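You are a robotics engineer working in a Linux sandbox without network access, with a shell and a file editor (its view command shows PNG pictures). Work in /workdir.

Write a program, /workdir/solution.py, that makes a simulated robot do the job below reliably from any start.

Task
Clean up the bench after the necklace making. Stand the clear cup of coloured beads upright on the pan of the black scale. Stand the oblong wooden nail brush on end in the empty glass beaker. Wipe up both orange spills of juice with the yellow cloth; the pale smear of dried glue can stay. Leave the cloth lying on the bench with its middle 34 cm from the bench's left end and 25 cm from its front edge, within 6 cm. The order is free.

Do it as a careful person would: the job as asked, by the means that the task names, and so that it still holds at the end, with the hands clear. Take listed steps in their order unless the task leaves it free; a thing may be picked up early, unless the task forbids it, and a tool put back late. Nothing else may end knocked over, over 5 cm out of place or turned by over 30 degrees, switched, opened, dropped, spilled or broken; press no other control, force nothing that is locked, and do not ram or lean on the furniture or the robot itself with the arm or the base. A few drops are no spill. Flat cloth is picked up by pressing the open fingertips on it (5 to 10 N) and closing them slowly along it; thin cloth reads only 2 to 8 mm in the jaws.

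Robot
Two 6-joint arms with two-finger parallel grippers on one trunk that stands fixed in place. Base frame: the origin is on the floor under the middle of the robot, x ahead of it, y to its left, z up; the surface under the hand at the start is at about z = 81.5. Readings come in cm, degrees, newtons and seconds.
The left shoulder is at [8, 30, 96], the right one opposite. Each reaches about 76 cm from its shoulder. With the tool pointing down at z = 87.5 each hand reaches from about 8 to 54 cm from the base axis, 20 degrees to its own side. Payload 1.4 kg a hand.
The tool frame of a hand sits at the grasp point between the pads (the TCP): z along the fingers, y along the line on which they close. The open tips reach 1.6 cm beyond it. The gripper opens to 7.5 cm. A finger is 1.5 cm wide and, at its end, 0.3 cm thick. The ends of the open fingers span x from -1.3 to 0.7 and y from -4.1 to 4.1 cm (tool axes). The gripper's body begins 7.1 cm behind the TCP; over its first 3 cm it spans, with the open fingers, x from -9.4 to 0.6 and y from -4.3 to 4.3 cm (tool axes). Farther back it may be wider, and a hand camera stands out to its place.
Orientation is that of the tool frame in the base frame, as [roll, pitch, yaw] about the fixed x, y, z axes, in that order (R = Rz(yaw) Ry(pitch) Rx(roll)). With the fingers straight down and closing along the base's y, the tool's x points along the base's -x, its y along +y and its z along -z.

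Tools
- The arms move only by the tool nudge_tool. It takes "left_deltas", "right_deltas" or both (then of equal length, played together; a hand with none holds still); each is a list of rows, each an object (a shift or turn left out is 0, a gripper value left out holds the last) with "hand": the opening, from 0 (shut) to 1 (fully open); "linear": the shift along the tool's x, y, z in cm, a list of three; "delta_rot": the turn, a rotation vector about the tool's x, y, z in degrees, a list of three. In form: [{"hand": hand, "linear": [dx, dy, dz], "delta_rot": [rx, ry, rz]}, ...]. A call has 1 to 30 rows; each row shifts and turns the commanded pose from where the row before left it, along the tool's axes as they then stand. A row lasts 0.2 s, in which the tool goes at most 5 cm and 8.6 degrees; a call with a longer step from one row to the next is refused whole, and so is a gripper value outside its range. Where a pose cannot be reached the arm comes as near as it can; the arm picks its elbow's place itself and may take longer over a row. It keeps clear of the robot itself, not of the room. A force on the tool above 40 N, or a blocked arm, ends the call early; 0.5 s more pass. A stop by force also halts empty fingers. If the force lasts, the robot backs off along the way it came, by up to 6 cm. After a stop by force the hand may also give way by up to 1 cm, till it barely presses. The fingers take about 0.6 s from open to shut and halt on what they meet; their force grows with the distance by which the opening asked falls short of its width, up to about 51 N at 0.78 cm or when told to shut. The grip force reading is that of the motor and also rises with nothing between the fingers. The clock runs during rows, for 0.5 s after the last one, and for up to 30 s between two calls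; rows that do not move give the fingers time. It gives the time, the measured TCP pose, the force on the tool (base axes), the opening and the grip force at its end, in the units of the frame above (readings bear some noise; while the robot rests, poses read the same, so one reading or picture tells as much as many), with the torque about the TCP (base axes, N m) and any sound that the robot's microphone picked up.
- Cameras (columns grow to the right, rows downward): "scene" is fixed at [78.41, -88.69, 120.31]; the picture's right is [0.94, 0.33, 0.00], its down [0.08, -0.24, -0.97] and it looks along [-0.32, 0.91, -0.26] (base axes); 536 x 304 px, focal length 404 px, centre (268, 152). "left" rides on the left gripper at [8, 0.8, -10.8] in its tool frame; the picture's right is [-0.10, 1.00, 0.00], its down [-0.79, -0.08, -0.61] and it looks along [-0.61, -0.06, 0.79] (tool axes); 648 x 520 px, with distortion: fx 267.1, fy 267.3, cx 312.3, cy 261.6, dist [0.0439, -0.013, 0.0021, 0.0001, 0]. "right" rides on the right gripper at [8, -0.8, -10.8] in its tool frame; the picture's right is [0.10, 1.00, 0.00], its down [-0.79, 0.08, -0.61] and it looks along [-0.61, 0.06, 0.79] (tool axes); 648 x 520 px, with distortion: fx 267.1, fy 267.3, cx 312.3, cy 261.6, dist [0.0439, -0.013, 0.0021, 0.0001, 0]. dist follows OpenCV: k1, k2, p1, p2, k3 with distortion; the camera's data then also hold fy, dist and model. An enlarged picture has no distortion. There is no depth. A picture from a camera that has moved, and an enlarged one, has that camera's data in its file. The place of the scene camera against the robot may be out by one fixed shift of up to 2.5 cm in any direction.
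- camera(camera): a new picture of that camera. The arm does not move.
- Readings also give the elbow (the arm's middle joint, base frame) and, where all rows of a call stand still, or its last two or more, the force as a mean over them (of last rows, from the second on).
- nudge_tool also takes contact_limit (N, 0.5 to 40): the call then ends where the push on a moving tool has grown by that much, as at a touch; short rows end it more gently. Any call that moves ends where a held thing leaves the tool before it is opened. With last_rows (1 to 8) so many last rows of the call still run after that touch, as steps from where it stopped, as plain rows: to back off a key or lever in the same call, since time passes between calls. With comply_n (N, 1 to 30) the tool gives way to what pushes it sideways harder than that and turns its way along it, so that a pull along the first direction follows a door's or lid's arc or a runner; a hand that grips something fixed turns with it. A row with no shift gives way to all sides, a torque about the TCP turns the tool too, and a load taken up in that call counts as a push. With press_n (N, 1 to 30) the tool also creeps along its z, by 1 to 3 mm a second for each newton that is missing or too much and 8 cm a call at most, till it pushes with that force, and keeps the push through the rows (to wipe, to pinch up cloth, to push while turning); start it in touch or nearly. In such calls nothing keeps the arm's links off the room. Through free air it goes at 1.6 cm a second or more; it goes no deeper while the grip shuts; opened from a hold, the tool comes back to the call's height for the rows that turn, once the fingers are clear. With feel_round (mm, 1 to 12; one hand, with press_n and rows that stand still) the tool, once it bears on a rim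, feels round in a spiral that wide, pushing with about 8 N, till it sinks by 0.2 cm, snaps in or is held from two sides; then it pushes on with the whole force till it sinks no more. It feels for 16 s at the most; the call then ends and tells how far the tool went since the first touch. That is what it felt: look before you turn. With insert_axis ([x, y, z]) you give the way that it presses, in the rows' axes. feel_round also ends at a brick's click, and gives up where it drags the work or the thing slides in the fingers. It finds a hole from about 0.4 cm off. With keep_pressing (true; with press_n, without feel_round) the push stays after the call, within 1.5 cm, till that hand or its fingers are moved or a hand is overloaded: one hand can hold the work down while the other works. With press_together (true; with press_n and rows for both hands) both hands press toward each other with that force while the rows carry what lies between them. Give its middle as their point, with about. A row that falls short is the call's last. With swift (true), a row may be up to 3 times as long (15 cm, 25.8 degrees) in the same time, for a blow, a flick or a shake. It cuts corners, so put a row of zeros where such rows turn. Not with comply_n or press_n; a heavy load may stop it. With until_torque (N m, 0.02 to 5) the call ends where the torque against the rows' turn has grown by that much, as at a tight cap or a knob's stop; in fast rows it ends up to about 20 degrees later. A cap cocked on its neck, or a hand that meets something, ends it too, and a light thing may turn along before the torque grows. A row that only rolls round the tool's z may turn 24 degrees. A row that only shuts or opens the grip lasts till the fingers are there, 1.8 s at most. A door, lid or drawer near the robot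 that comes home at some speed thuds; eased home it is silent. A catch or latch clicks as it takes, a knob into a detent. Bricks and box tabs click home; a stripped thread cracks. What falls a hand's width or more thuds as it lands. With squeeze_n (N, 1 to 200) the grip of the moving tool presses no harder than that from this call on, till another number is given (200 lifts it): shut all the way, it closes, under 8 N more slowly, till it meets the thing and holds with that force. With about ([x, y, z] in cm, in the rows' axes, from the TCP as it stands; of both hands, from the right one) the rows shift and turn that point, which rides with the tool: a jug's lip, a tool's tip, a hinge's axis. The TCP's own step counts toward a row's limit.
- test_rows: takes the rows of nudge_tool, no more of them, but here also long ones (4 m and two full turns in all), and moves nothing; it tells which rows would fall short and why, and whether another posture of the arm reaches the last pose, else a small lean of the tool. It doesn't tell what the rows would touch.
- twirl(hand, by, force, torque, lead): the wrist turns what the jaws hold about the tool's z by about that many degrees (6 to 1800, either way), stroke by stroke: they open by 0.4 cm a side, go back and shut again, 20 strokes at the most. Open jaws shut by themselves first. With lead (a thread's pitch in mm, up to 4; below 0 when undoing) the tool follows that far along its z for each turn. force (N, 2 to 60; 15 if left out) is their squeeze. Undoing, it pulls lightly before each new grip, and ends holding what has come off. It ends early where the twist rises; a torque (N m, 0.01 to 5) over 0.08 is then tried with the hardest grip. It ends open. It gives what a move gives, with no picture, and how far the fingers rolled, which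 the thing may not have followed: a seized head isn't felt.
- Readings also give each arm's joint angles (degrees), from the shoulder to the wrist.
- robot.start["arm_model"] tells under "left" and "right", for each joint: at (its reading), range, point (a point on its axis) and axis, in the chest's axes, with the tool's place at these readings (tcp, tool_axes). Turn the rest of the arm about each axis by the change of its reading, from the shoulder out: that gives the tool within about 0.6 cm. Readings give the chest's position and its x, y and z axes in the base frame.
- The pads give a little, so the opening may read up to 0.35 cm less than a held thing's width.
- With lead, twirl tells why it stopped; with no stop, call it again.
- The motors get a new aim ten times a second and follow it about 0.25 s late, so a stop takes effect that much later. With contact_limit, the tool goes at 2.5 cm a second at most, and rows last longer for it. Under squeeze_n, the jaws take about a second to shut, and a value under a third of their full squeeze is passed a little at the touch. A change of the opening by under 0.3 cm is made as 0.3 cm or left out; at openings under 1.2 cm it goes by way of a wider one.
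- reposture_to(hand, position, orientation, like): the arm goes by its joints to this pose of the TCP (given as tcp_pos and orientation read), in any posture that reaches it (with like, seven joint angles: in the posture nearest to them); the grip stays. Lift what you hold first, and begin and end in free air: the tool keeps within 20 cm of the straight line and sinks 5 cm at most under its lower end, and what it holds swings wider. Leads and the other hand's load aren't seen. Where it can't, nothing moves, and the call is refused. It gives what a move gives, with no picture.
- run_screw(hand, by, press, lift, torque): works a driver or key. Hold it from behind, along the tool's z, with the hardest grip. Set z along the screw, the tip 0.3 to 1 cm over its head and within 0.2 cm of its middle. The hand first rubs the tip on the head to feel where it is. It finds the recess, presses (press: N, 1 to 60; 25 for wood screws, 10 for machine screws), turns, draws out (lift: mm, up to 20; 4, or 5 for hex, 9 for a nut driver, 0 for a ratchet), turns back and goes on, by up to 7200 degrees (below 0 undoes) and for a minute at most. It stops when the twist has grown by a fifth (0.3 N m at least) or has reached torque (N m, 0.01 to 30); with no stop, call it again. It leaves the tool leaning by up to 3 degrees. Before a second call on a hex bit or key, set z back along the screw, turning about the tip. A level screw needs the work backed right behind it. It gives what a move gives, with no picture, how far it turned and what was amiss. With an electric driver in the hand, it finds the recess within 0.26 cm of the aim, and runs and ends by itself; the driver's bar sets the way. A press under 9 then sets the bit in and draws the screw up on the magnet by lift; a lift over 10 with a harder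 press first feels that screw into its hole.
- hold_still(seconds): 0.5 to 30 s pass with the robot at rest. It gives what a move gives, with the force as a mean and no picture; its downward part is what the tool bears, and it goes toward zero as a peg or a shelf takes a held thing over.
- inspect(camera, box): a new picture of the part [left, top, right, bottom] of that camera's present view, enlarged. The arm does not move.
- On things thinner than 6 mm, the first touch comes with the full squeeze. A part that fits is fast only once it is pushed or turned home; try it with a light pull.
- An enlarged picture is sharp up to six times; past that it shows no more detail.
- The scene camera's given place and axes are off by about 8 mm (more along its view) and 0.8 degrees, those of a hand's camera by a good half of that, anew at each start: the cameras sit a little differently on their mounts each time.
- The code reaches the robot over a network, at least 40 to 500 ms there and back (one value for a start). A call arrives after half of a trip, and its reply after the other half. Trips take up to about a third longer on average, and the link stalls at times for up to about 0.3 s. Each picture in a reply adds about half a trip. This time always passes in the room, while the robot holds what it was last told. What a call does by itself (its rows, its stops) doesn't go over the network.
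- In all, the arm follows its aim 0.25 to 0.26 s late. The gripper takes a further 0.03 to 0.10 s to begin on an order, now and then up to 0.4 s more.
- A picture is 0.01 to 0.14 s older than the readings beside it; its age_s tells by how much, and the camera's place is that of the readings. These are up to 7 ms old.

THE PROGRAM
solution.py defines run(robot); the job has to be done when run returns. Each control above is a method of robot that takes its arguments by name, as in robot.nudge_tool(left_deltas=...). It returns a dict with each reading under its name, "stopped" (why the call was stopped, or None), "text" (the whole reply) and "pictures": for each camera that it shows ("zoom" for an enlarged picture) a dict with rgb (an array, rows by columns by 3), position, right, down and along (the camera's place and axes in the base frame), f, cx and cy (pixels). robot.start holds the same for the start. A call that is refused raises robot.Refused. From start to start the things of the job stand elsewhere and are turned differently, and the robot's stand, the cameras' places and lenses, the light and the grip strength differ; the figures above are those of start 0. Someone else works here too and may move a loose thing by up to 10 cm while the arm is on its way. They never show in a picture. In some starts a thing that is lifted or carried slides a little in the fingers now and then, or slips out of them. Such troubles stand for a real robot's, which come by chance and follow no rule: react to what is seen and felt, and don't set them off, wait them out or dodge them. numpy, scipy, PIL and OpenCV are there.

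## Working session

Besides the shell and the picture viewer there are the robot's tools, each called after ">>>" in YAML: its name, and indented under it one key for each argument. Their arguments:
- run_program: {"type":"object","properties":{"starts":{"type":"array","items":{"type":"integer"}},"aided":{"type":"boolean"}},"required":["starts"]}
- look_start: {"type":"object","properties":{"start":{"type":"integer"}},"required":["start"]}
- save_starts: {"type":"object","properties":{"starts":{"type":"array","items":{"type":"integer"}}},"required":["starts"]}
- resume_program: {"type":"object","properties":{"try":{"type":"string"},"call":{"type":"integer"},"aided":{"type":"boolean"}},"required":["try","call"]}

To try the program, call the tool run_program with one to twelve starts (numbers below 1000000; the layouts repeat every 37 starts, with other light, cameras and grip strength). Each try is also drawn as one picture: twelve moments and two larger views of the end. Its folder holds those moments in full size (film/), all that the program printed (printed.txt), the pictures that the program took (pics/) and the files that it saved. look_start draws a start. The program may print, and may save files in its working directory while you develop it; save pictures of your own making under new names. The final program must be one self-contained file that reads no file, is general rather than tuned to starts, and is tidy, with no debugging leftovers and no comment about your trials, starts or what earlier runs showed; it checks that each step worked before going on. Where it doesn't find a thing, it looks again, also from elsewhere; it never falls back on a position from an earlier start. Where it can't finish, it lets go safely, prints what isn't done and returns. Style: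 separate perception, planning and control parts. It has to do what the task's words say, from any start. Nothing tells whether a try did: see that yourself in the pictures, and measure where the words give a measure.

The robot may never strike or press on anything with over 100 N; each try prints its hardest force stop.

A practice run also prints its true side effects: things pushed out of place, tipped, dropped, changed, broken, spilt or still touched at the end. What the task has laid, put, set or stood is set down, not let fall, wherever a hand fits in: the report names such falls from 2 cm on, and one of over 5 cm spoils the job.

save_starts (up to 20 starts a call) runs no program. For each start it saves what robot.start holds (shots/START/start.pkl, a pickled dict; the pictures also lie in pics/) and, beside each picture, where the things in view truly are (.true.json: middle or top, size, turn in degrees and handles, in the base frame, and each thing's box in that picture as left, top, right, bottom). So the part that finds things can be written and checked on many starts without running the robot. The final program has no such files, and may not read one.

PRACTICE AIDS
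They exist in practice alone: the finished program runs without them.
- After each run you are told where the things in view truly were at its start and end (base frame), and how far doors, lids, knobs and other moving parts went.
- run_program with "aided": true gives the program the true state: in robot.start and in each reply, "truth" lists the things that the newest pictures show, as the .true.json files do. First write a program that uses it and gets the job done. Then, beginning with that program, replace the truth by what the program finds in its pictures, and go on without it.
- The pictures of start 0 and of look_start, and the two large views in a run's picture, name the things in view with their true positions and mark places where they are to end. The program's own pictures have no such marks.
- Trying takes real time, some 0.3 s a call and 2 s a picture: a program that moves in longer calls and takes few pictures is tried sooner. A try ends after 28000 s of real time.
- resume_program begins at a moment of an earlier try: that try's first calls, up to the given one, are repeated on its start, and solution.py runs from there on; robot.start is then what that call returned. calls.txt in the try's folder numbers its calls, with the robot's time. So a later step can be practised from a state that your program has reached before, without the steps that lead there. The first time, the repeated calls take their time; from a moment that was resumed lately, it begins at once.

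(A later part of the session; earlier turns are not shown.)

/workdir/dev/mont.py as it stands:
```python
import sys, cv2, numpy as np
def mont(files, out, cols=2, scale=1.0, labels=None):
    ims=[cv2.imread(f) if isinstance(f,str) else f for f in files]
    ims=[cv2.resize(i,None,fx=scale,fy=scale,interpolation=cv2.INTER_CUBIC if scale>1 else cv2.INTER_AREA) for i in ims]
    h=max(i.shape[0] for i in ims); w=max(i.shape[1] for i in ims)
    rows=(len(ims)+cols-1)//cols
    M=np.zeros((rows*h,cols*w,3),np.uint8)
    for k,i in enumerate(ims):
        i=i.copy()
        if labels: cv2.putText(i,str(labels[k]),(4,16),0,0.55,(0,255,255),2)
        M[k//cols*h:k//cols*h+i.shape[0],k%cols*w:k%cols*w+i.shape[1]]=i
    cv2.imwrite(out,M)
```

View /workdir/view/sc0.png

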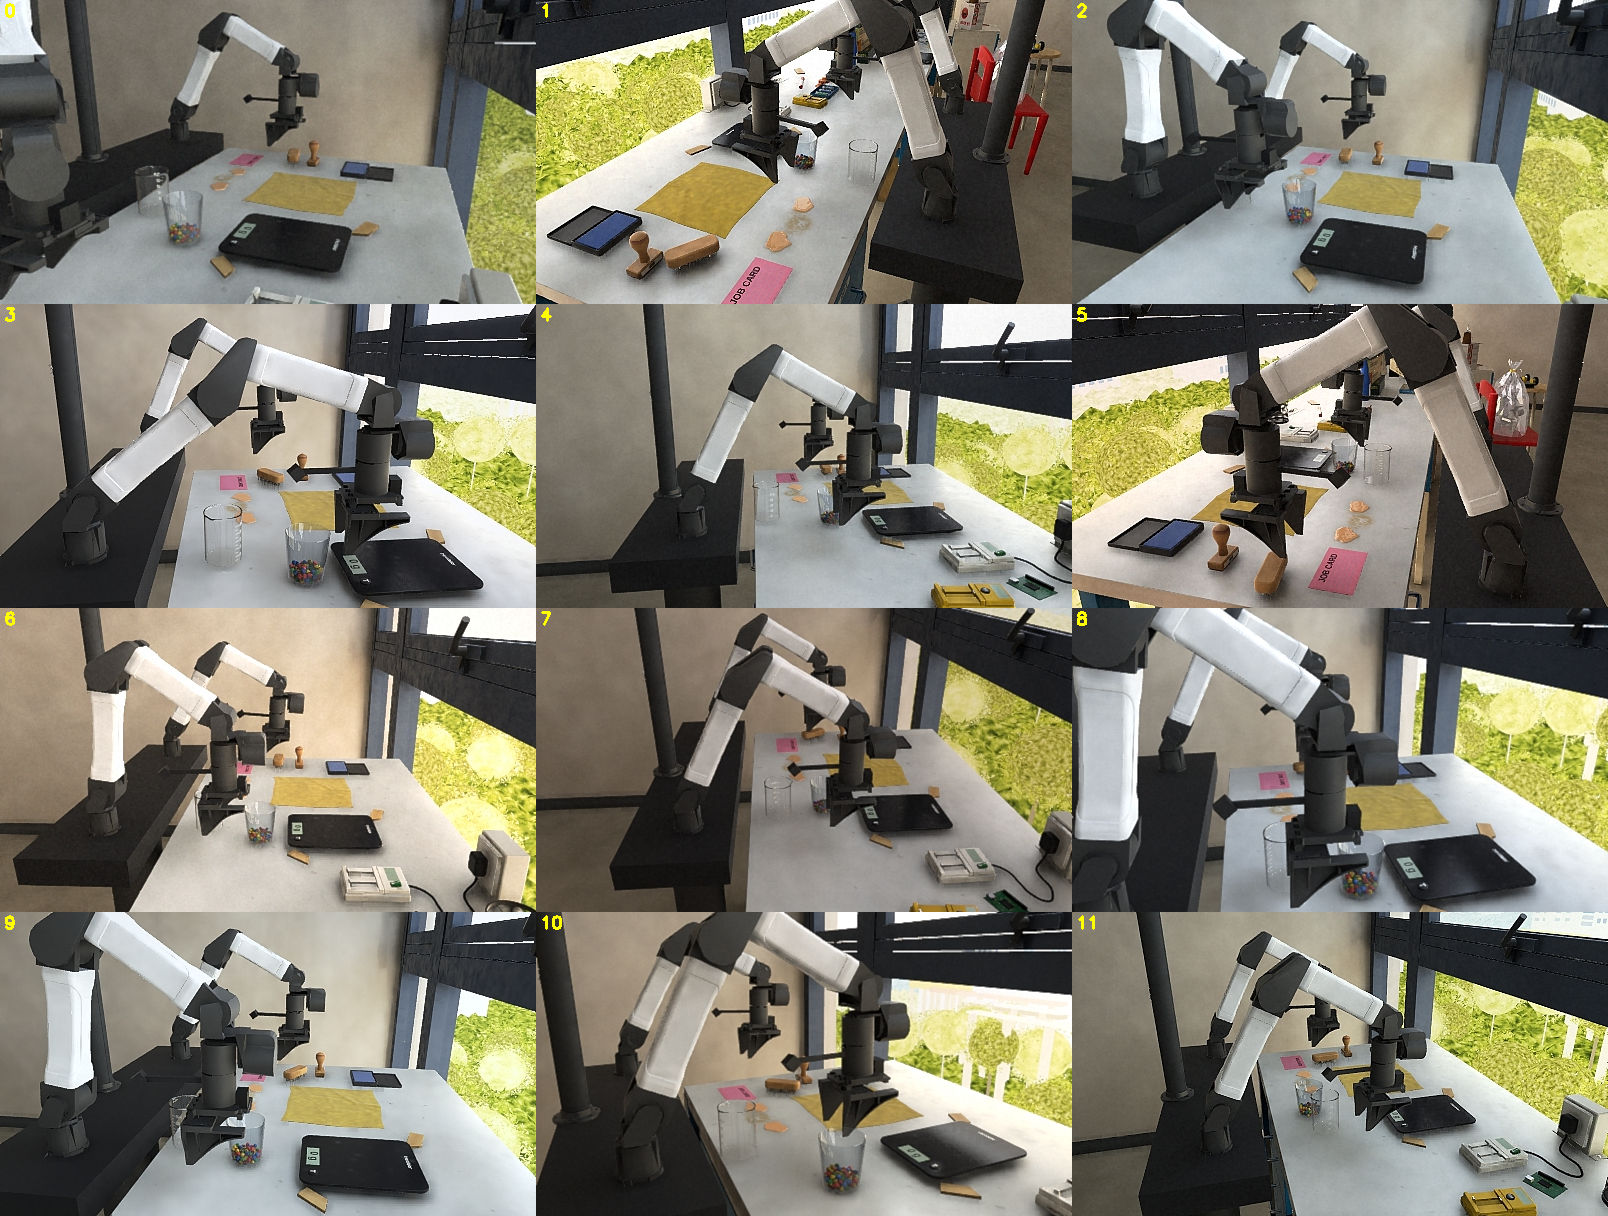

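```bash
cd /workdir; cat > dev/tab.py <<'E'
import json,pickle,numpy as np
np.set_printoptions(linewidth=250,suppress=True,precision=1)
for i in range(37):
    s=pickle.load(open(f'shots/{i}/start.pkl','rb'))
    T={t['name']:t for t in json.load(open(f'shots/{i}/pics/000_scene.true.json'))['things']}
    def g(n):
        if n not in T: return f'{n}:--'
        t=T[n]; c=t.get('centre',t.get('top'))
        return f"{n.split()[-1]} {c} {t.get('size','')} {t.get('yaw','')}"
    print(i,' | '.join(g(n) for n in ['bead cup','kitchen scale pan','nail brush','lab beaker','cleaning cloth','long workbench']))
print()
for i in range(37):
    s=pickle.load(open(f'shots/{i}/start.pkl','rb'))
    T={t['name']:t for t in json.load(open(f'shots/{i}/pics/000_scene.true.json'))['things']}
    print(i,s['left_tcp_pos'],s['right_tcp_pos'],s['left_orientation'],s['chest position'],s['pictures']['scene']['position'],s['pictures']['scene']['f'],s['pictures']['left']['f'], [ (n.split()[-1],T[n]['centre'][:2]) for n in ['rubber stamp','index card','ink pad','plywood offcut'] if n in T])
names=set()
for i in range(37):
    for t in json.load(open(f'shots/{i}/pics/000_scene.true.json'))['things']: names.add(t['name'])
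print(names)
E
python3 dev/tab.py
```

```text
0 cup [40.4, -26.8, 85.8] [7.6, 7.4, 8.5] -80.0 | pan [61.8, -23.0, 83.3] [14.6, 14.0] -90.0 | brush [46.6, 30.0, 83.2] [9.5, 3.6, 3.4] -78.0 | beaker [27.5, -17.4, 86.2] [7.5, 7.1, 9.5] -173.0 | cloth [56.2, 5.8, 81.6]   | workbench [56.0, -45.0, 81.5] [164.0, 68.0] -90.0
1 cup [40.9, 15.2, 85.8] [7.6, 7.4, 8.5] -125.0 | pan [61.8, 7.0, 83.3] [14.6, 14.0] -90.0 | brush [45.9, 55.5, 83.2] [9.5, 3.6, 3.4] 55.0 | beaker [24.6, 16.5, 86.2] [7.5, 7.1, 9.5] -31.0 | cloth [56.2, 35.8, 81.6]   | workbench [56.0, -15.0, 81.5] [164.0, 68.0] -90.0
2 cup [42.8, -24.5, 85.8] [7.6, 7.4, 8.5] 74.0 | pan [61.8, -33.0, 83.3] [14.6, 14.0] -90.0 | brush [42.1, 18.2, 83.2] [9.5, 3.6, 3.4] 96.0 | beaker [24.5, -21.0, 86.2] [7.5, 7.1, 9.5] -92.0 | cloth [56.2, -4.2, 81.6]   | long workbench:--
3 cup [42.7, -33.3, 85.8] [7.6, 7.4, 8.5] 67.0 | pan [61.8, -33.0, 83.3] [14.6, 14.0] -90.0 | brush [42.8, 16.0, 83.2] [9.5, 3.6, 3.4] -56.0 | beaker [28.6, -25.8, 86.2] [7.5, 7.1, 9.5] 59.0 | cloth [56.2, -4.2, 81.6]   | workbench [56.0, -55.0, 81.5] [164.0, 68.0] -90.0
4 cup [40.3, -17.8, 85.8] [7.6, 7.4, 8.5] 155.0 | pan [61.8, -23.0, 83.3] [14.6, 14.0] -90.0 | brush [47.2, 31.1, 83.2] [9.5, 3.6, 3.4] -90.0 | beaker [23.3, -12.3, 86.2] [7.5, 7.1, 9.5] 15.0 | cloth [56.2, 5.8, 81.6]   | workbench [56.0, -45.0, 81.5] [164.0, 68.0] -90.0
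5 cup [42.9, -19.4, 85.8] [7.6, 7.4, 8.5] -107.0 | pan [61.8, -23.0, 83.3] [14.6, 14.0] -90.0 | brush [42.0, 33.5, 83.2] [9.5, 3.6, 3.4] 98.0 | beaker [32.7, -14.8, 86.2] [7.5, 7.1, 9.5] 4.0 | cloth [56.2, 5.8, 81.6]   | workbench [56.0, -45.0, 81.5] [164.0, 68.0] -90.0
6 cup [42.4, -25.8, 85.8] [7.6, 7.4, 8.5] -94.0 | pan [61.8, -23.0, 83.3] [14.6, 14.0] -90.0 | brush [45.4, 30.4, 83.2] [9.5, 3.6, 3.4] 86.0 | beaker [28.8, -19.7, 86.2] [7.5, 7.1, 9.5] 88.0 | cloth [56.2, 5.8, 81.6]   | workbench [56.0, -45.0, 81.5] [164.0, 68.0] -90.0
7 cup [39.7, -18.0, 85.8] [7.6, 7.4, 8.5] 95.0 | pan [61.8, -23.0, 83.3] [14.6, 14.0] -90.0 | brush [42.3, 32.7, 83.2] [9.5, 3.6, 3.4] -151.0 | beaker [27.6, -19.2, 86.2] [7.5, 7.1, 9.5] -173.0 | cloth [56.2, 5.8, 81.6]   | workbench [56.0, -45.0, 81.5] [164.0, 68.0] -90.0
8 cup [42.2, -24.5, 85.8] [7.6, 7.4, 8.5] -161.0 | pan [61.8, -23.0, 83.3] [14.6, 14.0] -90.0 | brush [42.4, 31.2, 83.2] [9.5, 3.6, 3.4] -160.0 | beaker [30.8, -19.7, 86.2] [7.5, 7.1, 9.5] -118.0 | cloth [56.2, 5.8, 81.6]   | long workbench:--
9 cup [38.3, -22.8, 85.8] [7.6, 7.4, 8.5] -93.0 | pan [61.8, -23.0, 83.3] [14.6, 14.0] -90.0 | brush [45.3, 24.7, 83.2] [9.5, 3.6, 3.4] 58.0 | beaker [24.7, -17.8, 86.2] [7.5, 7.1, 9.5] -19.0 | cloth [56.2, 5.8, 81.6]   | long workbench:--
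10 cup [36.0, -39.2, 85.8] [7.6, 7.4, 8.5] -159.0 | pan [61.8, -38.0, 83.3] [14.6, 14.0] -90.0 | brush [43.7, 8.1, 83.2] [9.5, 3.6, 3.4] -40.0 | beaker [23.6, -21.3, 86.2] [7.5, 7.1, 9.5] -75.0 | cloth [56.2, -9.2, 81.6]   | workbench [56.0, -60.0, 81.5] [164.0, 68.0] -90.0
11 cup [30.4, -12.2, 85.8] [7.6, 7.4, 8.5] -99.0 | pan [61.8, -23.0, 83.3] [14.6, 14.0] -90.0 | brush [43.3, 23.8, 83.2] [9.5, 3.6, 3.4] 5.0 | beaker [32.5, -21.4, 86.2] [7.5, 7.1, 9.5] 0.0 | cloth [56.2, 5.8, 81.6]   | workbench [56.0, -45.0, 81.5] [164.0, 68.0] -90.0
12 cup [38.0, -26.0, 85.8] [7.6, 7.4, 8.5] -148.0 | pan [61.8, -23.0, 83.3] [14.6, 14.0] -90.0 | brush [42.6, 31.5, 83.2] [9.5, 3.6, 3.4] 96.0 | beaker [27.3, -16.8, 86.2] [7.5, 7.1, 9.5] -170.0 | cloth [56.2, 5.8, 81.6]   | workbench [56.0, -45.0, 81.5] [164.0, 68.0] -90.0
13 cup [36.8, -11.2, 85.8] [7.6, 7.4, 8.5] 47.0 | pan [61.8, -23.0, 83.3] [14.6, 14.0] -90.0 | brush [43.9, 27.2, 83.2] [9.5, 3.6, 3.4] 94.0 | beaker [29.8, -23.4, 86.2] [7.5, 7.1, 9.5] 63.0 | cloth [56.2, 5.8, 81.6]   | workbench [56.0, -45.0, 81.5] [164.0, 68.0] -90.0
14 cup [42.8, -34.0, 85.8] [7.6, 7.4, 8.5] 88.0 | pan [61.8, -33.0, 83.3] [14.6, 14.0] -90.0 | brush [41.7, 22.1, 83.2] [9.5, 3.6, 3.4] 10.0 | beaker [31.6, -20.5, 86.2] [7.5, 7.1, 9.5] 88.0 | cloth [56.2, -4.2, 81.6]   | workbench [56.0, -55.0, 81.5] [164.0, 68.0] -90.0
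15 cup [42.8, -35.1, 85.8] [7.6, 7.4, 8.5] -179.0 | pan [61.8, -33.0, 83.3] [14.6, 14.0] -90.0 | brush [43.1, 23.2, 83.2] [9.5, 3.6, 3.4] 144.0 | beaker [23.6, -18.3, 86.2] [7.5, 7.1, 9.5] 64.0 | cloth [56.2, -4.2, 81.6]   | workbench [56.0, -55.0, 81.5] [164.0, 68.0] -90.0
16 cup [36.9, -25.5, 85.8] [7.6, 7.4, 8.5] 73.0 | pan [61.8, -23.0, 83.3] [14.6, 14.0] -90.0 | brush [44.9, 28.1, 83.2] [9.5, 3.6, 3.4] 68.0 | beaker [39.5, -13.7, 86.2] [7.5, 7.1, 9.5] 72.0 | cloth [56.2, 5.8, 81.6]   | workbench [56.0, -45.0, 81.5] [164.0, 68.0] -90.0
17 cup [42.6, -11.6, 85.8] [7.6, 7.4, 8.5] 111.0 | pan [61.8, -23.0, 83.3] [14.6, 14.0] -90.0 | brush [45.6, 22.1, 83.2] [9.5, 3.6, 3.4] 23.0 | beaker [30.8, -19.3, 86.2] [7.5, 7.1, 9.5] -108.0 | cloth [56.2, 5.8, 81.6]   | long workbench:--
18 cup [42.5, -35.2, 85.8] [7.6, 7.4, 8.5] -109.0 | pan [61.8, -33.0, 83.3] [14.6, 14.0] -90.0 | brush [48.2, 14.9, 83.2] [9.5, 3.6, 3.4] 88.0 | beaker [38.9, -22.0, 86.2] [7.5, 7.1, 9.5] 29.0 | cloth [56.2, -4.2, 81.6]   | workbench [56.0, -55.0, 81.5] [164.0, 68.0] -90.0
19 cup [39.6, -24.5, 85.8] [7.6, 7.4, 8.5] 173.0 | pan [61.8, -33.0, 83.3] [14.6, 14.0] -90.0 | brush [45.9, 25.4, 83.2] [9.5, 3.6, 3.4] -62.0 | beaker [24.2, -19.8, 86.2] [7.5, 7.1, 9.5] -147.0 | cloth [56.2, -4.2, 81.6]   | workbench [56.0, -55.0, 81.5] [164.0, 68.0] -90.0
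20 cup [41.1, -28.8, 85.8] [7.6, 7.4, 8.5] 163.0 | pan [61.8, -33.0, 83.3] [14.6, 14.0] -90.0 | brush [44.8, 17.8, 83.2] [9.5, 3.6, 3.4] -78.0 | beaker [27.9, -21.5, 86.2] [7.5, 7.1, 9.5] -25.0 | cloth [56.2, -4.2, 81.6]   | long workbench:--
21 cup [38.5, -34.9, 85.8] [7.6, 7.4, 8.5] -24.0 | pan [61.8, -33.0, 83.3] [14.6, 14.0] -90.0 | brush [43.9, 19.1, 83.2] [9.5, 3.6, 3.4] -47.0 | beaker [26.3, -21.8, 86.2] [7.5, 7.1, 9.5] -139.0 | cloth [56.2, -4.2, 81.6]   | long workbench:--
22 cup [42.6, -17.6, 85.8] [7.6, 7.4, 8.5] -96.0 | pan [61.8, -23.0, 83.3] [14.6, 14.0] -90.0 | brush [46.1, 27.5, 83.2] [9.5, 3.6, 3.4] 107.0 | beaker [23.9, -17.1, 86.2] [7.5, 7.1, 9.5] -133.0 | cloth [56.2, 5.8, 81.6]   | workbench [56.0, -45.0, 81.5] [164.0, 68.0] -90.0
23 cup [41.1, 1.8, 85.8] [7.6, 7.4, 8.5] -106.0 | pan [66.8, 2.0, 83.3] [14.6, 14.0] -90.0 | brush [45.2, 51.7, 83.2] [9.5, 3.6, 3.4] 53.0 | beaker [30.7, 15.0, 86.2] [7.5, 7.1, 9.5] 98.0 | cloth [61.2, 30.8, 81.6]   | long workbench:--
24 cup [42.0, -23.0, 85.8] [7.6, 7.4, 8.5] -90.0 | pan [61.8, -33.0, 83.3] [14.6, 14.0] -90.0 | brush [40.9, 23.1, 83.2] [9.5, 3.6, 3.4] -168.0 | beaker [31.9, -23.4, 86.2] [7.5, 7.1, 9.5] 146.0 | cloth [56.2, -4.2, 81.6]   | long workbench:--
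25 cup [37.0, -9.5, 85.8] [7.6, 7.4, 8.5] 144.0 | pan [61.8, -23.0, 83.3] [14.6, 14.0] -90.0 | brush [46.0, 25.8, 83.2] [9.5, 3.6, 3.4] -125.0 | beaker [26.1, -13.2, 86.2] [7.5, 7.1, 9.5] -99.0 | cloth [56.2, 5.8, 81.6]   | long workbench:--
26 cup [39.6, -20.1, 85.8] [7.6, 7.4, 8.5] -83.0 | pan [61.8, -23.0, 83.3] [14.6, 14.0] -90.0 | brush [45.6, 29.9, 83.2] [9.5, 3.6, 3.4] 96.0 | beaker [29.6, -21.8, 86.2] [7.5, 7.1, 9.5] 164.0 | cloth [56.2, 5.8, 81.6]   | workbench [56.0, -45.0, 81.5] [164.0, 68.0] -90.0
27 cup [36.2, -23.3, 85.8] [7.6, 7.4, 8.5] 164.0 | pan [61.8, -23.0, 83.3] [14.6, 14.0] -90.0 | brush [45.9, 26.6, 83.2] [9.5, 3.6, 3.4] -54.0 | beaker [27.4, -12.0, 86.2] [7.5, 7.1, 9.5] 129.0 | cloth [56.2, 5.8, 81.6]   | workbench [56.0, -45.0, 81.5] [164.0, 68.0] -90.0
28 cup [32.0, -10.7, 85.8] [7.6, 7.4, 8.5] -6.0 | pan [61.8, -23.0, 83.3] [14.6, 14.0] -90.0 | brush [44.2, 26.3, 83.2] [9.5, 3.6, 3.4] -92.0 | beaker [33.7, -22.8, 86.2] [7.5, 7.1, 9.5] 21.0 | cloth [56.2, 5.8, 81.6]   | workbench [56.0, -45.0, 81.5] [164.0, 68.0] -90.0
29 cup [35.8, -9.7, 85.8] [7.6, 7.4, 8.5] -85.0 | pan [61.8, -23.0, 83.3] [14.6, 14.0] -90.0 | brush [43.5, 26.9, 83.2] [9.5, 3.6, 3.4] 149.0 | beaker [33.4, -22.9, 86.2] [7.5, 7.1, 9.5] 20.0 | cloth [56.2, 5.8, 81.6]   | workbench [56.0, -45.0, 81.5] [164.0, 68.0] -90.0
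30 cup [42.7, -19.1, 85.8] [7.6, 7.4, 8.5] -8.0 | pan [61.8, -23.0, 83.3] [14.6, 14.0] -90.0 | brush [43.6, 28.9, 83.2] [9.5, 3.6, 3.4] -16.0 | beaker [24.4, -17.2, 86.2] [7.5, 7.1, 9.5] 62.0 | cloth [56.2, 5.8, 81.6]   | workbench [56.0, -45.0, 81.5] [164.0, 68.0] -90.0
31 cup [41.5, -23.0, 85.8] [7.6, 7.4, 8.5] 53.0 | pan [61.8, -23.0, 83.3] [14.6, 14.0] -90.0 | brush [42.7, 26.7, 83.2] [9.5, 3.6, 3.4] 68.0 | beaker [27.2, -16.8, 86.2] [7.5, 7.1, 9.5] -85.0 | cloth [56.2, 5.8, 81.6]   | long workbench:--
32 cup [39.1, -23.3, 85.8] [7.6, 7.4, 8.5] 86.0 | pan [61.8, -38.0, 83.3] [14.6, 14.0] -90.0 | brush [42.4, 11.8, 83.2] [9.5, 3.6, 3.4] -37.0 | beaker [31.6, -21.2, 86.2] [7.5, 7.1, 9.5] -48.0 | cloth [56.2, -9.2, 81.6]   | workbench [56.0, -60.0, 81.5] [164.0, 68.0] -90.0
33 cup [41.4, -17.1, 85.8] [7.6, 7.4, 8.5] 20.0 | pan [61.8, -23.0, 83.3] [14.6, 14.0] -90.0 | brush [46.8, 30.0, 83.2] [9.5, 3.6, 3.4] -70.0 | beaker [24.0, -19.4, 86.2] [7.5, 7.1, 9.5] -82.0 | cloth [56.2, 5.8, 81.6]   | workbench [56.0, -45.0, 81.5] [164.0, 68.0] -90.0
34 cup [40.0, -12.8, 85.8] [7.6, 7.4, 8.5] 85.0 | pan [61.8, -23.0, 83.3] [14.6, 14.0] -90.0 | brush [44.2, 24.4, 83.2] [9.5, 3.6, 3.4] 91.0 | beaker [31.4, -23.6, 86.2] [7.5, 7.1, 9.5] -119.0 | cloth [56.2, 5.8, 81.6]   | workbench [56.0, -45.0, 81.5] [164.0, 68.0] -90.0
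35 cup [40.6, -32.6, 85.8] [7.6, 7.4, 8.5] -73.0 | pan [61.8, -33.0, 83.3] [14.6, 14.0] -90.0 | brush [42.9, 20.8, 83.2] [9.5, 3.6, 3.4] -16.0 | beaker [35.7, -18.9, 86.2] [7.5, 7.1, 9.5] -15.0 | cloth [56.2, -4.2, 81.6]   | workbench [56.0, -55.0, 81.5] [164.0, 68.0] -90.0
36 cup [40.5, -41.3, 85.8] [7.6, 7.4, 8.5] -88.0 | pan [61.8, -38.0, 83.3] [14.6, 14.0] -90.0 | brush [44.6, 19.9, 83.2] [9.5, 3.6, 3.4] 94.0 | beaker [33.0, -24.6, 86.2] [7.5, 7.1, 9.5] 29.0 | cloth [56.2, -9.2, 81.6]   | workbench [56.0, -60.0, 81.5] [164.0, 68.0] -90.0

0 [39.74, 29.77, 88.55] [32.27, -54.1, 88.63] [-179.6, 0.2, 179.5] [-0.0, -0.01, 95.99] [ 78.4 -88.7 120.3] 404.5 267.1 [('stamp', [53.0, 30.0]), ('card', [32.0, 27.0]), ('pad', [70.0, 26.0]), ('offcut', [52.0, -34.0])]
1 [39.4, 30.33, 89.02] [39.66, -30.26, 88.41] [179.6, -0.7, -179.9] [0.02, 0.01, 95.98] [  7.7  94.1 131.1] 367.9 267.1 [('card', [32.0, 57.0]), ('offcut', [52.0, -4.0])]
2 [39.68, 30.0, 88.49] [30.58, -29.99, 88.39] [179.6, 0.1, 179.5] [-0.01, -0.01, 96.01] [ 70.5 -89.1 121.2] 344.0 267.1 [('stamp', [53.0, 20.0]), ('card', [32.0, 17.0]), ('pad', [70.0, 16.0]), ('offcut', [73.0, -22.0])]
3 [39.3, 29.94, 89.17] [49.78, -30.27, 87.62] [179.7, -1.0, 179.5] [-0.01, 0.01, 96.03] [ 28.7 -92.5 121.2] 393.5 267.1 [('stamp', [53.0, 20.0]), ('card', [32.0, 17.0]), ('pad', [70.0, 16.0]), ('offcut', [73.0, -22.0])]
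4 [39.75, 29.96, 88.47] [39.81, -30.0, 88.44] [179.6, 0.1, 179.4] [-0.0, -0.01, 96.02] [  21.8 -119.9  123.7] 417.6 267.1 [('stamp', [53.0, 30.0]), ('card', [32.0, 27.0]), ('pad', [70.0, 26.0]), ('offcut', [52.0, -34.0])]
5 [39.8, 29.95, 88.48] [39.38, -29.97, 88.42] [179.6, 0.2, 179.5] [0.0, 0.0, 96.0] [ 16.7  85.8 125. ] 413.4 267.1 [('stamp', [53.0, 30.0]), ('card', [32.0, 27.0]), ('pad', [70.0, 26.0]), ('offcut', [73.0, -12.0])]
6 [39.77, 29.76, 88.5] [30.64, -30.17, 88.44] [-179.7, 0.3, 179.6] [0.0, -0.02, 96.0] [  48.4 -117.2  133.2] 417.6 267.1 [('stamp', [53.0, 30.0]), ('card', [32.0, 27.0]), ('pad', [70.0, 26.0]), ('offcut', [52.0, -34.0])]
7 [39.64, 30.29, 88.47] [39.65, -30.2, 88.37] [179.6, 0.0, 180.0] [-0.0, -0.01, 96.0] [  26.3 -113.8  143.3] 417.6 267.1 [('stamp', [53.0, 30.0]), ('card', [32.0, 27.0]), ('pad', [70.0, 26.0]), ('offcut', [52.0, -34.0])]
8 [39.72, 29.94, 88.51] [30.72, -29.99, 88.44] [179.7, 0.1, 179.4] [-0.0, 0.0, 96.01] [ 25.8 -81.4 124.8] 415.7 267.1 [('stamp', [53.0, 30.0]), ('card', [32.0, 27.0]), ('pad', [70.0, 26.0]), ('offcut', [52.0, -34.0])]
9 [39.83, 30.33, 88.52] [30.76, -30.25, 88.46] [179.6, 0.3, -180.0] [0.01, -0.01, 96.0] [ 51.1 -85.  123. ] 369.8 267.1 [('stamp', [53.0, 30.0]), ('card', [32.0, 27.0]), ('pad', [70.0, 26.0]), ('offcut', [52.0, -34.0])]
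10 [39.97, 30.13, 88.6] [39.76, -29.89, 88.53] [-179.9, 0.6, -180.0] [-0.02, -0.0, 95.99] [  5.8 -93.  119.7] 417.6 267.1 [('stamp', [53.0, 15.0]), ('card', [32.0, 12.0]), ('pad', [70.0, 11.0]), ('offcut', [73.0, -27.0])]
11 [39.79, 30.26, 88.51] [39.79, -30.33, 88.4] [179.6, 0.2, -180.0] [0.0, 0.01, 96.01] [  12.  -112.5  137.7] 417.6 267.1 [('stamp', [53.0, 30.0]), ('card', [32.0, 27.0]), ('pad', [70.0, 26.0]), ('offcut', [52.0, -34.0])]
12 [39.91, 30.02, 88.48] [49.71, -29.73, 87.27] [179.4, 0.5, 179.5] [-0.01, -0.0, 96.01] [-19.7 -61.8 118.2] 417.6 267.1 [('stamp', [53.0, 30.0]), ('card', [32.0, 27.0]), ('pad', [70.0, 26.0]), ('offcut', [52.0, -34.0])]
13 [39.81, 30.01, 88.46] [39.52, -30.03, 88.3] [179.5, 0.4, 179.5] [-0.0, 0.01, 96.0] [   1.2 -106.7  145.8] 417.6 267.1 [('stamp', [53.0, 30.0]), ('card', [32.0, 27.0]), ('pad', [70.0, 26.0]), ('offcut', [52.0, -34.0])]
14 [39.71, 30.17, 88.48] [27.53, -58.08, 88.51] [179.7, 0.0, 179.8] [-0.0, -0.01, 96.01] [  57.7 -132.1  143.6] 417.6 267.1 [('stamp', [53.0, 20.0]), ('card', [32.0, 17.0]), ('pad', [70.0, 16.0]), ('offcut', [52.0, -44.0])]
15 [39.8, 29.98, 88.55] [27.7, -57.89, 88.61] [179.6, 0.3, 179.5] [-0.0, 0.01, 95.99] [ 67.7 -96.5 120.3] 381.8 267.1 [('stamp', [53.0, 20.0]), ('card', [32.0, 17.0]), ('pad', [70.0, 16.0]), ('offcut', [52.0, -44.0])]
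16 [39.66, 29.94, 88.44] [49.61, -29.94, 87.19] [179.6, -0.1, 179.4] [0.0, 0.0, 96.0] [ 49.  -82.3 123.6] 354.4 267.1 [('stamp', [53.0, 30.0]), ('card', [32.0, 27.0]), ('pad', [70.0, 26.0]), ('offcut', [73.0, -12.0])]
17 [39.66, 30.12, 88.53] [39.82, -29.95, 88.44] [-179.6, -0.1, -180.0] [0.0, -0.0, 96.02] [  9.7 -77.9 122. ] 417.6 267.1 [('stamp', [53.0, 30.0]), ('card', [32.0, 27.0]), ('pad', [70.0, 26.0]), ('offcut', [52.0, -34.0])]
18 [39.79, 29.82, 88.58] [27.07, -58.42, 88.67] [-179.8, 0.2, 179.4] [-0.0, -0.01, 95.99] [ 79.3 -94.  127.6] 379.5 267.1 [('stamp', [53.0, 20.0]), ('card', [32.0, 17.0]), ('pad', [70.0, 16.0]), ('offcut', [52.0, -44.0])]
19 [39.78, 29.97, 88.57] [30.65, -30.21, 88.45] [179.6, 0.2, 179.4] [0.01, 0.02, 96.03] [  60.1 -124.3  139.9] 417.6 267.1 [('stamp', [53.0, 20.0]), ('card', [32.0, 17.0]), ('pad', [70.0, 16.0]), ('offcut', [73.0, -22.0])]
20 [39.83, 30.16, 88.57] [27.45, -58.04, 88.64] [-179.9, 0.3, 179.9] [0.01, -0.0, 96.01] [ 75.  -91.3 136.3] 364.1 267.1 [('stamp', [53.0, 20.0]), ('card', [32.0, 17.0]), ('pad', [70.0, 16.0]), ('offcut', [52.0, -44.0])]
21 [39.88, 29.97, 88.52] [27.06, -58.5, 88.68] [179.5, 0.4, 179.4] [0.0, 0.0, 95.98] [ 54.9 -96.6 132.9] 394.6 267.1 [('stamp', [53.0, 20.0]), ('card', [32.0, 17.0]), ('pad', [70.0, 16.0]), ('offcut', [52.0, -44.0])]
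22 [39.67, 30.02, 88.58] [39.64, -30.08, 88.49] [179.6, -0.1, 179.6] [-0.01, 0.0, 96.01] [ 84.9  69.3 137.2] 367.9 267.1 [('stamp', [53.0, 30.0]), ('card', [32.0, 27.0]), ('pad', [70.0, 26.0]), ('offcut', [73.0, -12.0])]
23 [39.84, 29.98, 88.56] [39.74, -30.03, 88.43] [179.7, 0.4, 179.5] [-0.01, 0.03, 95.99] [ -4.4 125.  119.8] 417.6 267.1 [('stamp', [58.0, 55.0]), ('card', [37.0, 52.0]), ('offcut', [57.0, -9.0])]
24 [39.41, 29.9, 88.88] [49.96, -30.37, 87.94] [179.7, -0.7, 179.4] [-0.0, 0.01, 95.99] [ 14.2 -88.4 118.2] 417.6 267.1 [('stamp', [53.0, 20.0]), ('card', [32.0, 17.0]), ('pad', [70.0, 16.0]), ('offcut', [73.0, -22.0])]
25 [39.74, 29.74, 88.48] [39.75, -30.17, 88.39] [-179.6, 0.1, 179.4] [0.0, -0.01, 96.0] [  5.  -78.1 123.2] 417.6 267.1 [('stamp', [53.0, 30.0]), ('card', [32.0, 27.0]), ('pad', [70.0, 26.0]), ('offcut', [73.0, -12.0])]
26 [39.69, 29.83, 88.69] [39.45, -29.97, 88.51] [-179.7, 0.0, 179.6] [0.0, -0.01, 96.0] [ 30.6 -21.4 187.3] 386.3 267.1 [('stamp', [53.0, 30.0]), ('card', [32.0, 27.0]), ('pad', [70.0, 26.0]), ('offcut', [52.0, -34.0])]
27 [39.68, 29.81, 88.43] [49.63, -30.31, 87.39] [-179.6, 0.0, 179.5] [0.01, -0.01, 96.01] [  24.6 -153.9  151.9] 417.6 267.1 [('stamp', [53.0, 30.0]), ('card', [32.0, 27.0]), ('pad', [70.0, 26.0]), ('offcut', [73.0, -12.0])]
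28 [39.74, 30.27, 88.55] [39.69, -30.32, 88.44] [179.6, 0.2, 179.9] [-0.02, 0.0, 96.0] [  -8.8 -105.8  131.1] 417.6 267.1 [('stamp', [53.0, 30.0]), ('card', [32.0, 27.0]), ('pad', [70.0, 26.0]), ('offcut', [52.0, -34.0])]
29 [39.76, 29.99, 88.45] [39.64, -29.93, 88.24] [179.5, 0.2, 179.5] [-0.01, -0.02, 95.99] [   4.  -104.6  148. ] 417.6 267.1 [('stamp', [53.0, 30.0]), ('card', [32.0, 27.0]), ('pad', [70.0, 26.0]), ('offcut', [52.0, -34.0])]
30 [39.8, 30.29, 88.51] [39.51, -30.21, 88.4] [179.6, 0.3, -179.9] [-0.0, 0.02, 95.98] [   4.8 -110.   146.4] 417.6 267.1 [('stamp', [53.0, 30.0]), ('card', [32.0, 27.0]), ('pad', [70.0, 26.0]), ('offcut', [52.0, -34.0])]
31 [39.9, 30.14, 88.48] [30.63, -30.26, 88.43] [-179.5, 0.4, -179.9] [0.01, -0.02, 96.0] [ 21.2 -82.3 124.8] 417.6 267.1 [('stamp', [53.0, 30.0]), ('card', [32.0, 27.0]), ('pad', [70.0, 26.0]), ('offcut', [52.0, -34.0])]
32 [39.7, 30.09, 88.48] [49.81, -29.93, 87.39] [-179.6, 0.1, -180.0] [-0.0, 0.01, 96.0] [  51.7 -127.9  142.2] 417.6 267.1 [('stamp', [53.0, 15.0]), ('card', [32.0, 12.0]), ('pad', [70.0, 11.0]), ('offcut', [73.0, -27.0])]
33 [39.79, 30.03, 88.58] [39.81, -30.24, 88.45] [-179.6, 0.3, 180.0] [0.0, 0.01, 95.99] [ 82.3  73.3 137. ] 359.8 267.1 [('stamp', [53.0, 30.0]), ('card', [32.0, 27.0]), ('pad', [70.0, 26.0]), ('offcut', [73.0, -12.0])]
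34 [39.64, 30.0, 88.55] [39.75, -30.11, 88.45] [179.6, -0.1, 179.5] [0.01, 0.01, 95.99] [ -10.3 -107.9  123.2] 417.6 267.1 [('stamp', [53.0, 30.0]), ('card', [32.0, 27.0]), ('pad', [70.0, 26.0]), ('offcut', [52.0, -34.0])]
35 [39.74, 30.0, 88.47] [27.76, -57.94, 88.77] [179.8, 0.1, 179.7] [-0.01, 0.02, 95.99] [ 46.8 -98.  133.3] 416.6 267.1 [('stamp', [53.0, 20.0]), ('card', [32.0, 17.0]), ('pad', [70.0, 16.0]), ('offcut', [52.0, -44.0])]
36 [39.72, 29.85, 88.42] [39.75, -30.0, 88.38] [-179.6, 0.0, 179.6] [-0.0, -0.01, 95.99] [ 21.6 -90.7 131.5] 413.3 267.1 [('stamp', [53.0, 15.0]), ('card', [32.0, 12.0]), ('pad', [70.0, 11.0]), ('offcut', [73.0, -27.0])]
{'left spring contact', 'plywood offcut', 'battery charger', 'nail brush', 'rubber stamp', 'right spring contact', 'test key', 'charger switch', 'battery tray', 'long workbench', 'tools drawer', 'tester spring contact', 'kitchen scale tare button', 'controller board', 'failed print', 'index card', 'rechargeable battery', 'lab beaker', 'ink pad', 'bead cup', 'battery tester', 'kitchen scale pan', 'kitchen scale', 'cleaning cloth'}
```

>>> look_start:
  start: 1

```text
time: 0.0
left_tcp_pos: [39.4, 30.33, 89.02]
left_orientation: [179.6, -0.7, -179.9]
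left_wrist_force: [0.5, 0.1, -0.5]
left_torque: [-0.01, -0.02, 0.01]
left_gripper_width: 7.5
left_grasp_force: 0.1
left_joint angles: [-0.3, 26.4, 0.0, 92.6, 61.6, 90.4, -0.2]
left_elbow: [19.82, 30.1, 119.61]
right_tcp_pos: [39.66, -30.26, 88.41]
right_orientation: [-179.6, -0.1, -179.9]
right_wrist_force: [0.5, -0.6, 0.7]
right_torque: [-0.01, -0.02, 0.01]
right_gripper_width: 7.5
right_grasp_force: 0.1
right_joint angles: [-0.2, 26.8, 0.0, 93.3, 60.0, 90.4, -0.3]
right_elbow: [19.89, -30.01, 119.61]
chest position: [0.02, 0.01, 95.98]
chest axes: [[1.0, 0.0, 0.0], [0.0, 1.0, 0.0], [0.0, 0.0, 1.0]]
pictures: runs/003_start1/pics/000_scene.png, runs/003_start1/pics/000_right.png, runs/003_start1/pics/000_left.png
```

View /workdir/runs/003_start1/pics/000_scene.png

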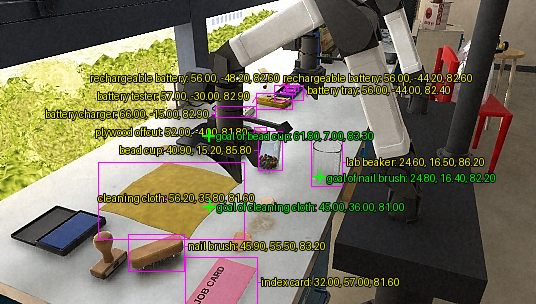

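```bash
cd /workdir/dev; python3 -c "
from mont import *
r=range(12,24); mont([f'../shots/{i}/pics/000_scene.png' for i in r],f'../view/sc1.png',3,1.0,list(r))
r=range(24,37); mont([f'../shots/{i}/pics/000_scene.png' for i in r],f'../view/sc2.png',3,1.0,list(r))
mont([f'../shots/{i}/pics/000_scene.png' for i in [26,3]],f'../view/a.png',1,2.5)
"; grep -o '{"name": "kitchen scale",[^}]*}' ../shots/*/pics/000_scene.true.json | head -3; grep -o '{"name": "tools drawer",[^}]*}' ../shots/*/pics/000_scene.true.json | head -3;grep -o '{"name": "failed print",[^}]*}' ../shots/*/pics/000_scene.true.json | head -3
```

```text
../shots/10/pics/000_scene.true.json:{"name": "kitchen scale", "centre": [60.0, -38.0, 82.4], "size": [17.0, 22.0, 1.8], "yaw": -90.0, "tilt": 0, "foot_top_z": [81.5, 83.3], "box": [344, 209, 491, 268]}
../shots/11/pics/000_scene.true.json:{"name": "kitchen scale", "centre": [60.0, -23.0, 82.4], "size": [17.0, 22.0, 1.8], "yaw": -90.0, "tilt": 0, "foot_top_z": [81.5, 83.3], "box": [315, 183, 404, 222]}
../shots/12/pics/000_scene.true.json:{"name": "kitchen scale", "centre": [60.0, -23.0, 82.4], "size": [17.0, 22.0, 1.8], "yaw": -90.0, "tilt": 0, "foot_top_z": [81.5, 83.3], "box": [335, 211, 450, 257]}
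../shots/10/pics/000_scene.true.json:{"name": "tools drawer", "centre": [36.2, -7.0, 55.4], "handles": [[18.5, -7.0, 59.3]], "moves": "slides", "axis": [-1.0, 0.0, 0.0], "now": 0.0, "shut_open": [0.0, 35.0], "box": [164, 226, 201, 304]}
../shots/23/pics/000_scene.true.json:{"name": "tools drawer", "centre": [41.2, 33.0, 55.4], "handles": [[23.5, 33.0, 59.3]], "moves": "slides", "axis": [-1.0, 0.0, 0.0], "now": 0.0, "shut_open": [0.0, 35.0], "box": [270, 234, 326, 304]}
../shots/31/pics/000_scene.true.json:{"name": "tools drawer", "centre": [36.2, 8.0, 55.4], "handles": [[18.5, 8.0, 59.3]], "moves": "slides", "axis": [-1.0, 0.0, 0.0], "now": 0.0, "shut_open": [0.0, 35.0], "box": [183, 275, 189, 304]}
../shots/1/pics/000_scene.true.json:{"name": "failed print", "centre": [61.0, -53.0, 82.3], "size": [5.0, 5.0, 1.7], "yaw": -90.0, "tilt": 0, "foot_top_z": [81.5, 83.2]}
../shots/23/pics/000_scene.true.json:{"name": "failed print", "centre": [66.0, -58.0, 82.3], "size": [5.0, 5.0, 1.7], "yaw": -90.0, "tilt": 0, "foot_top_z": [81.5, 83.2]}
```

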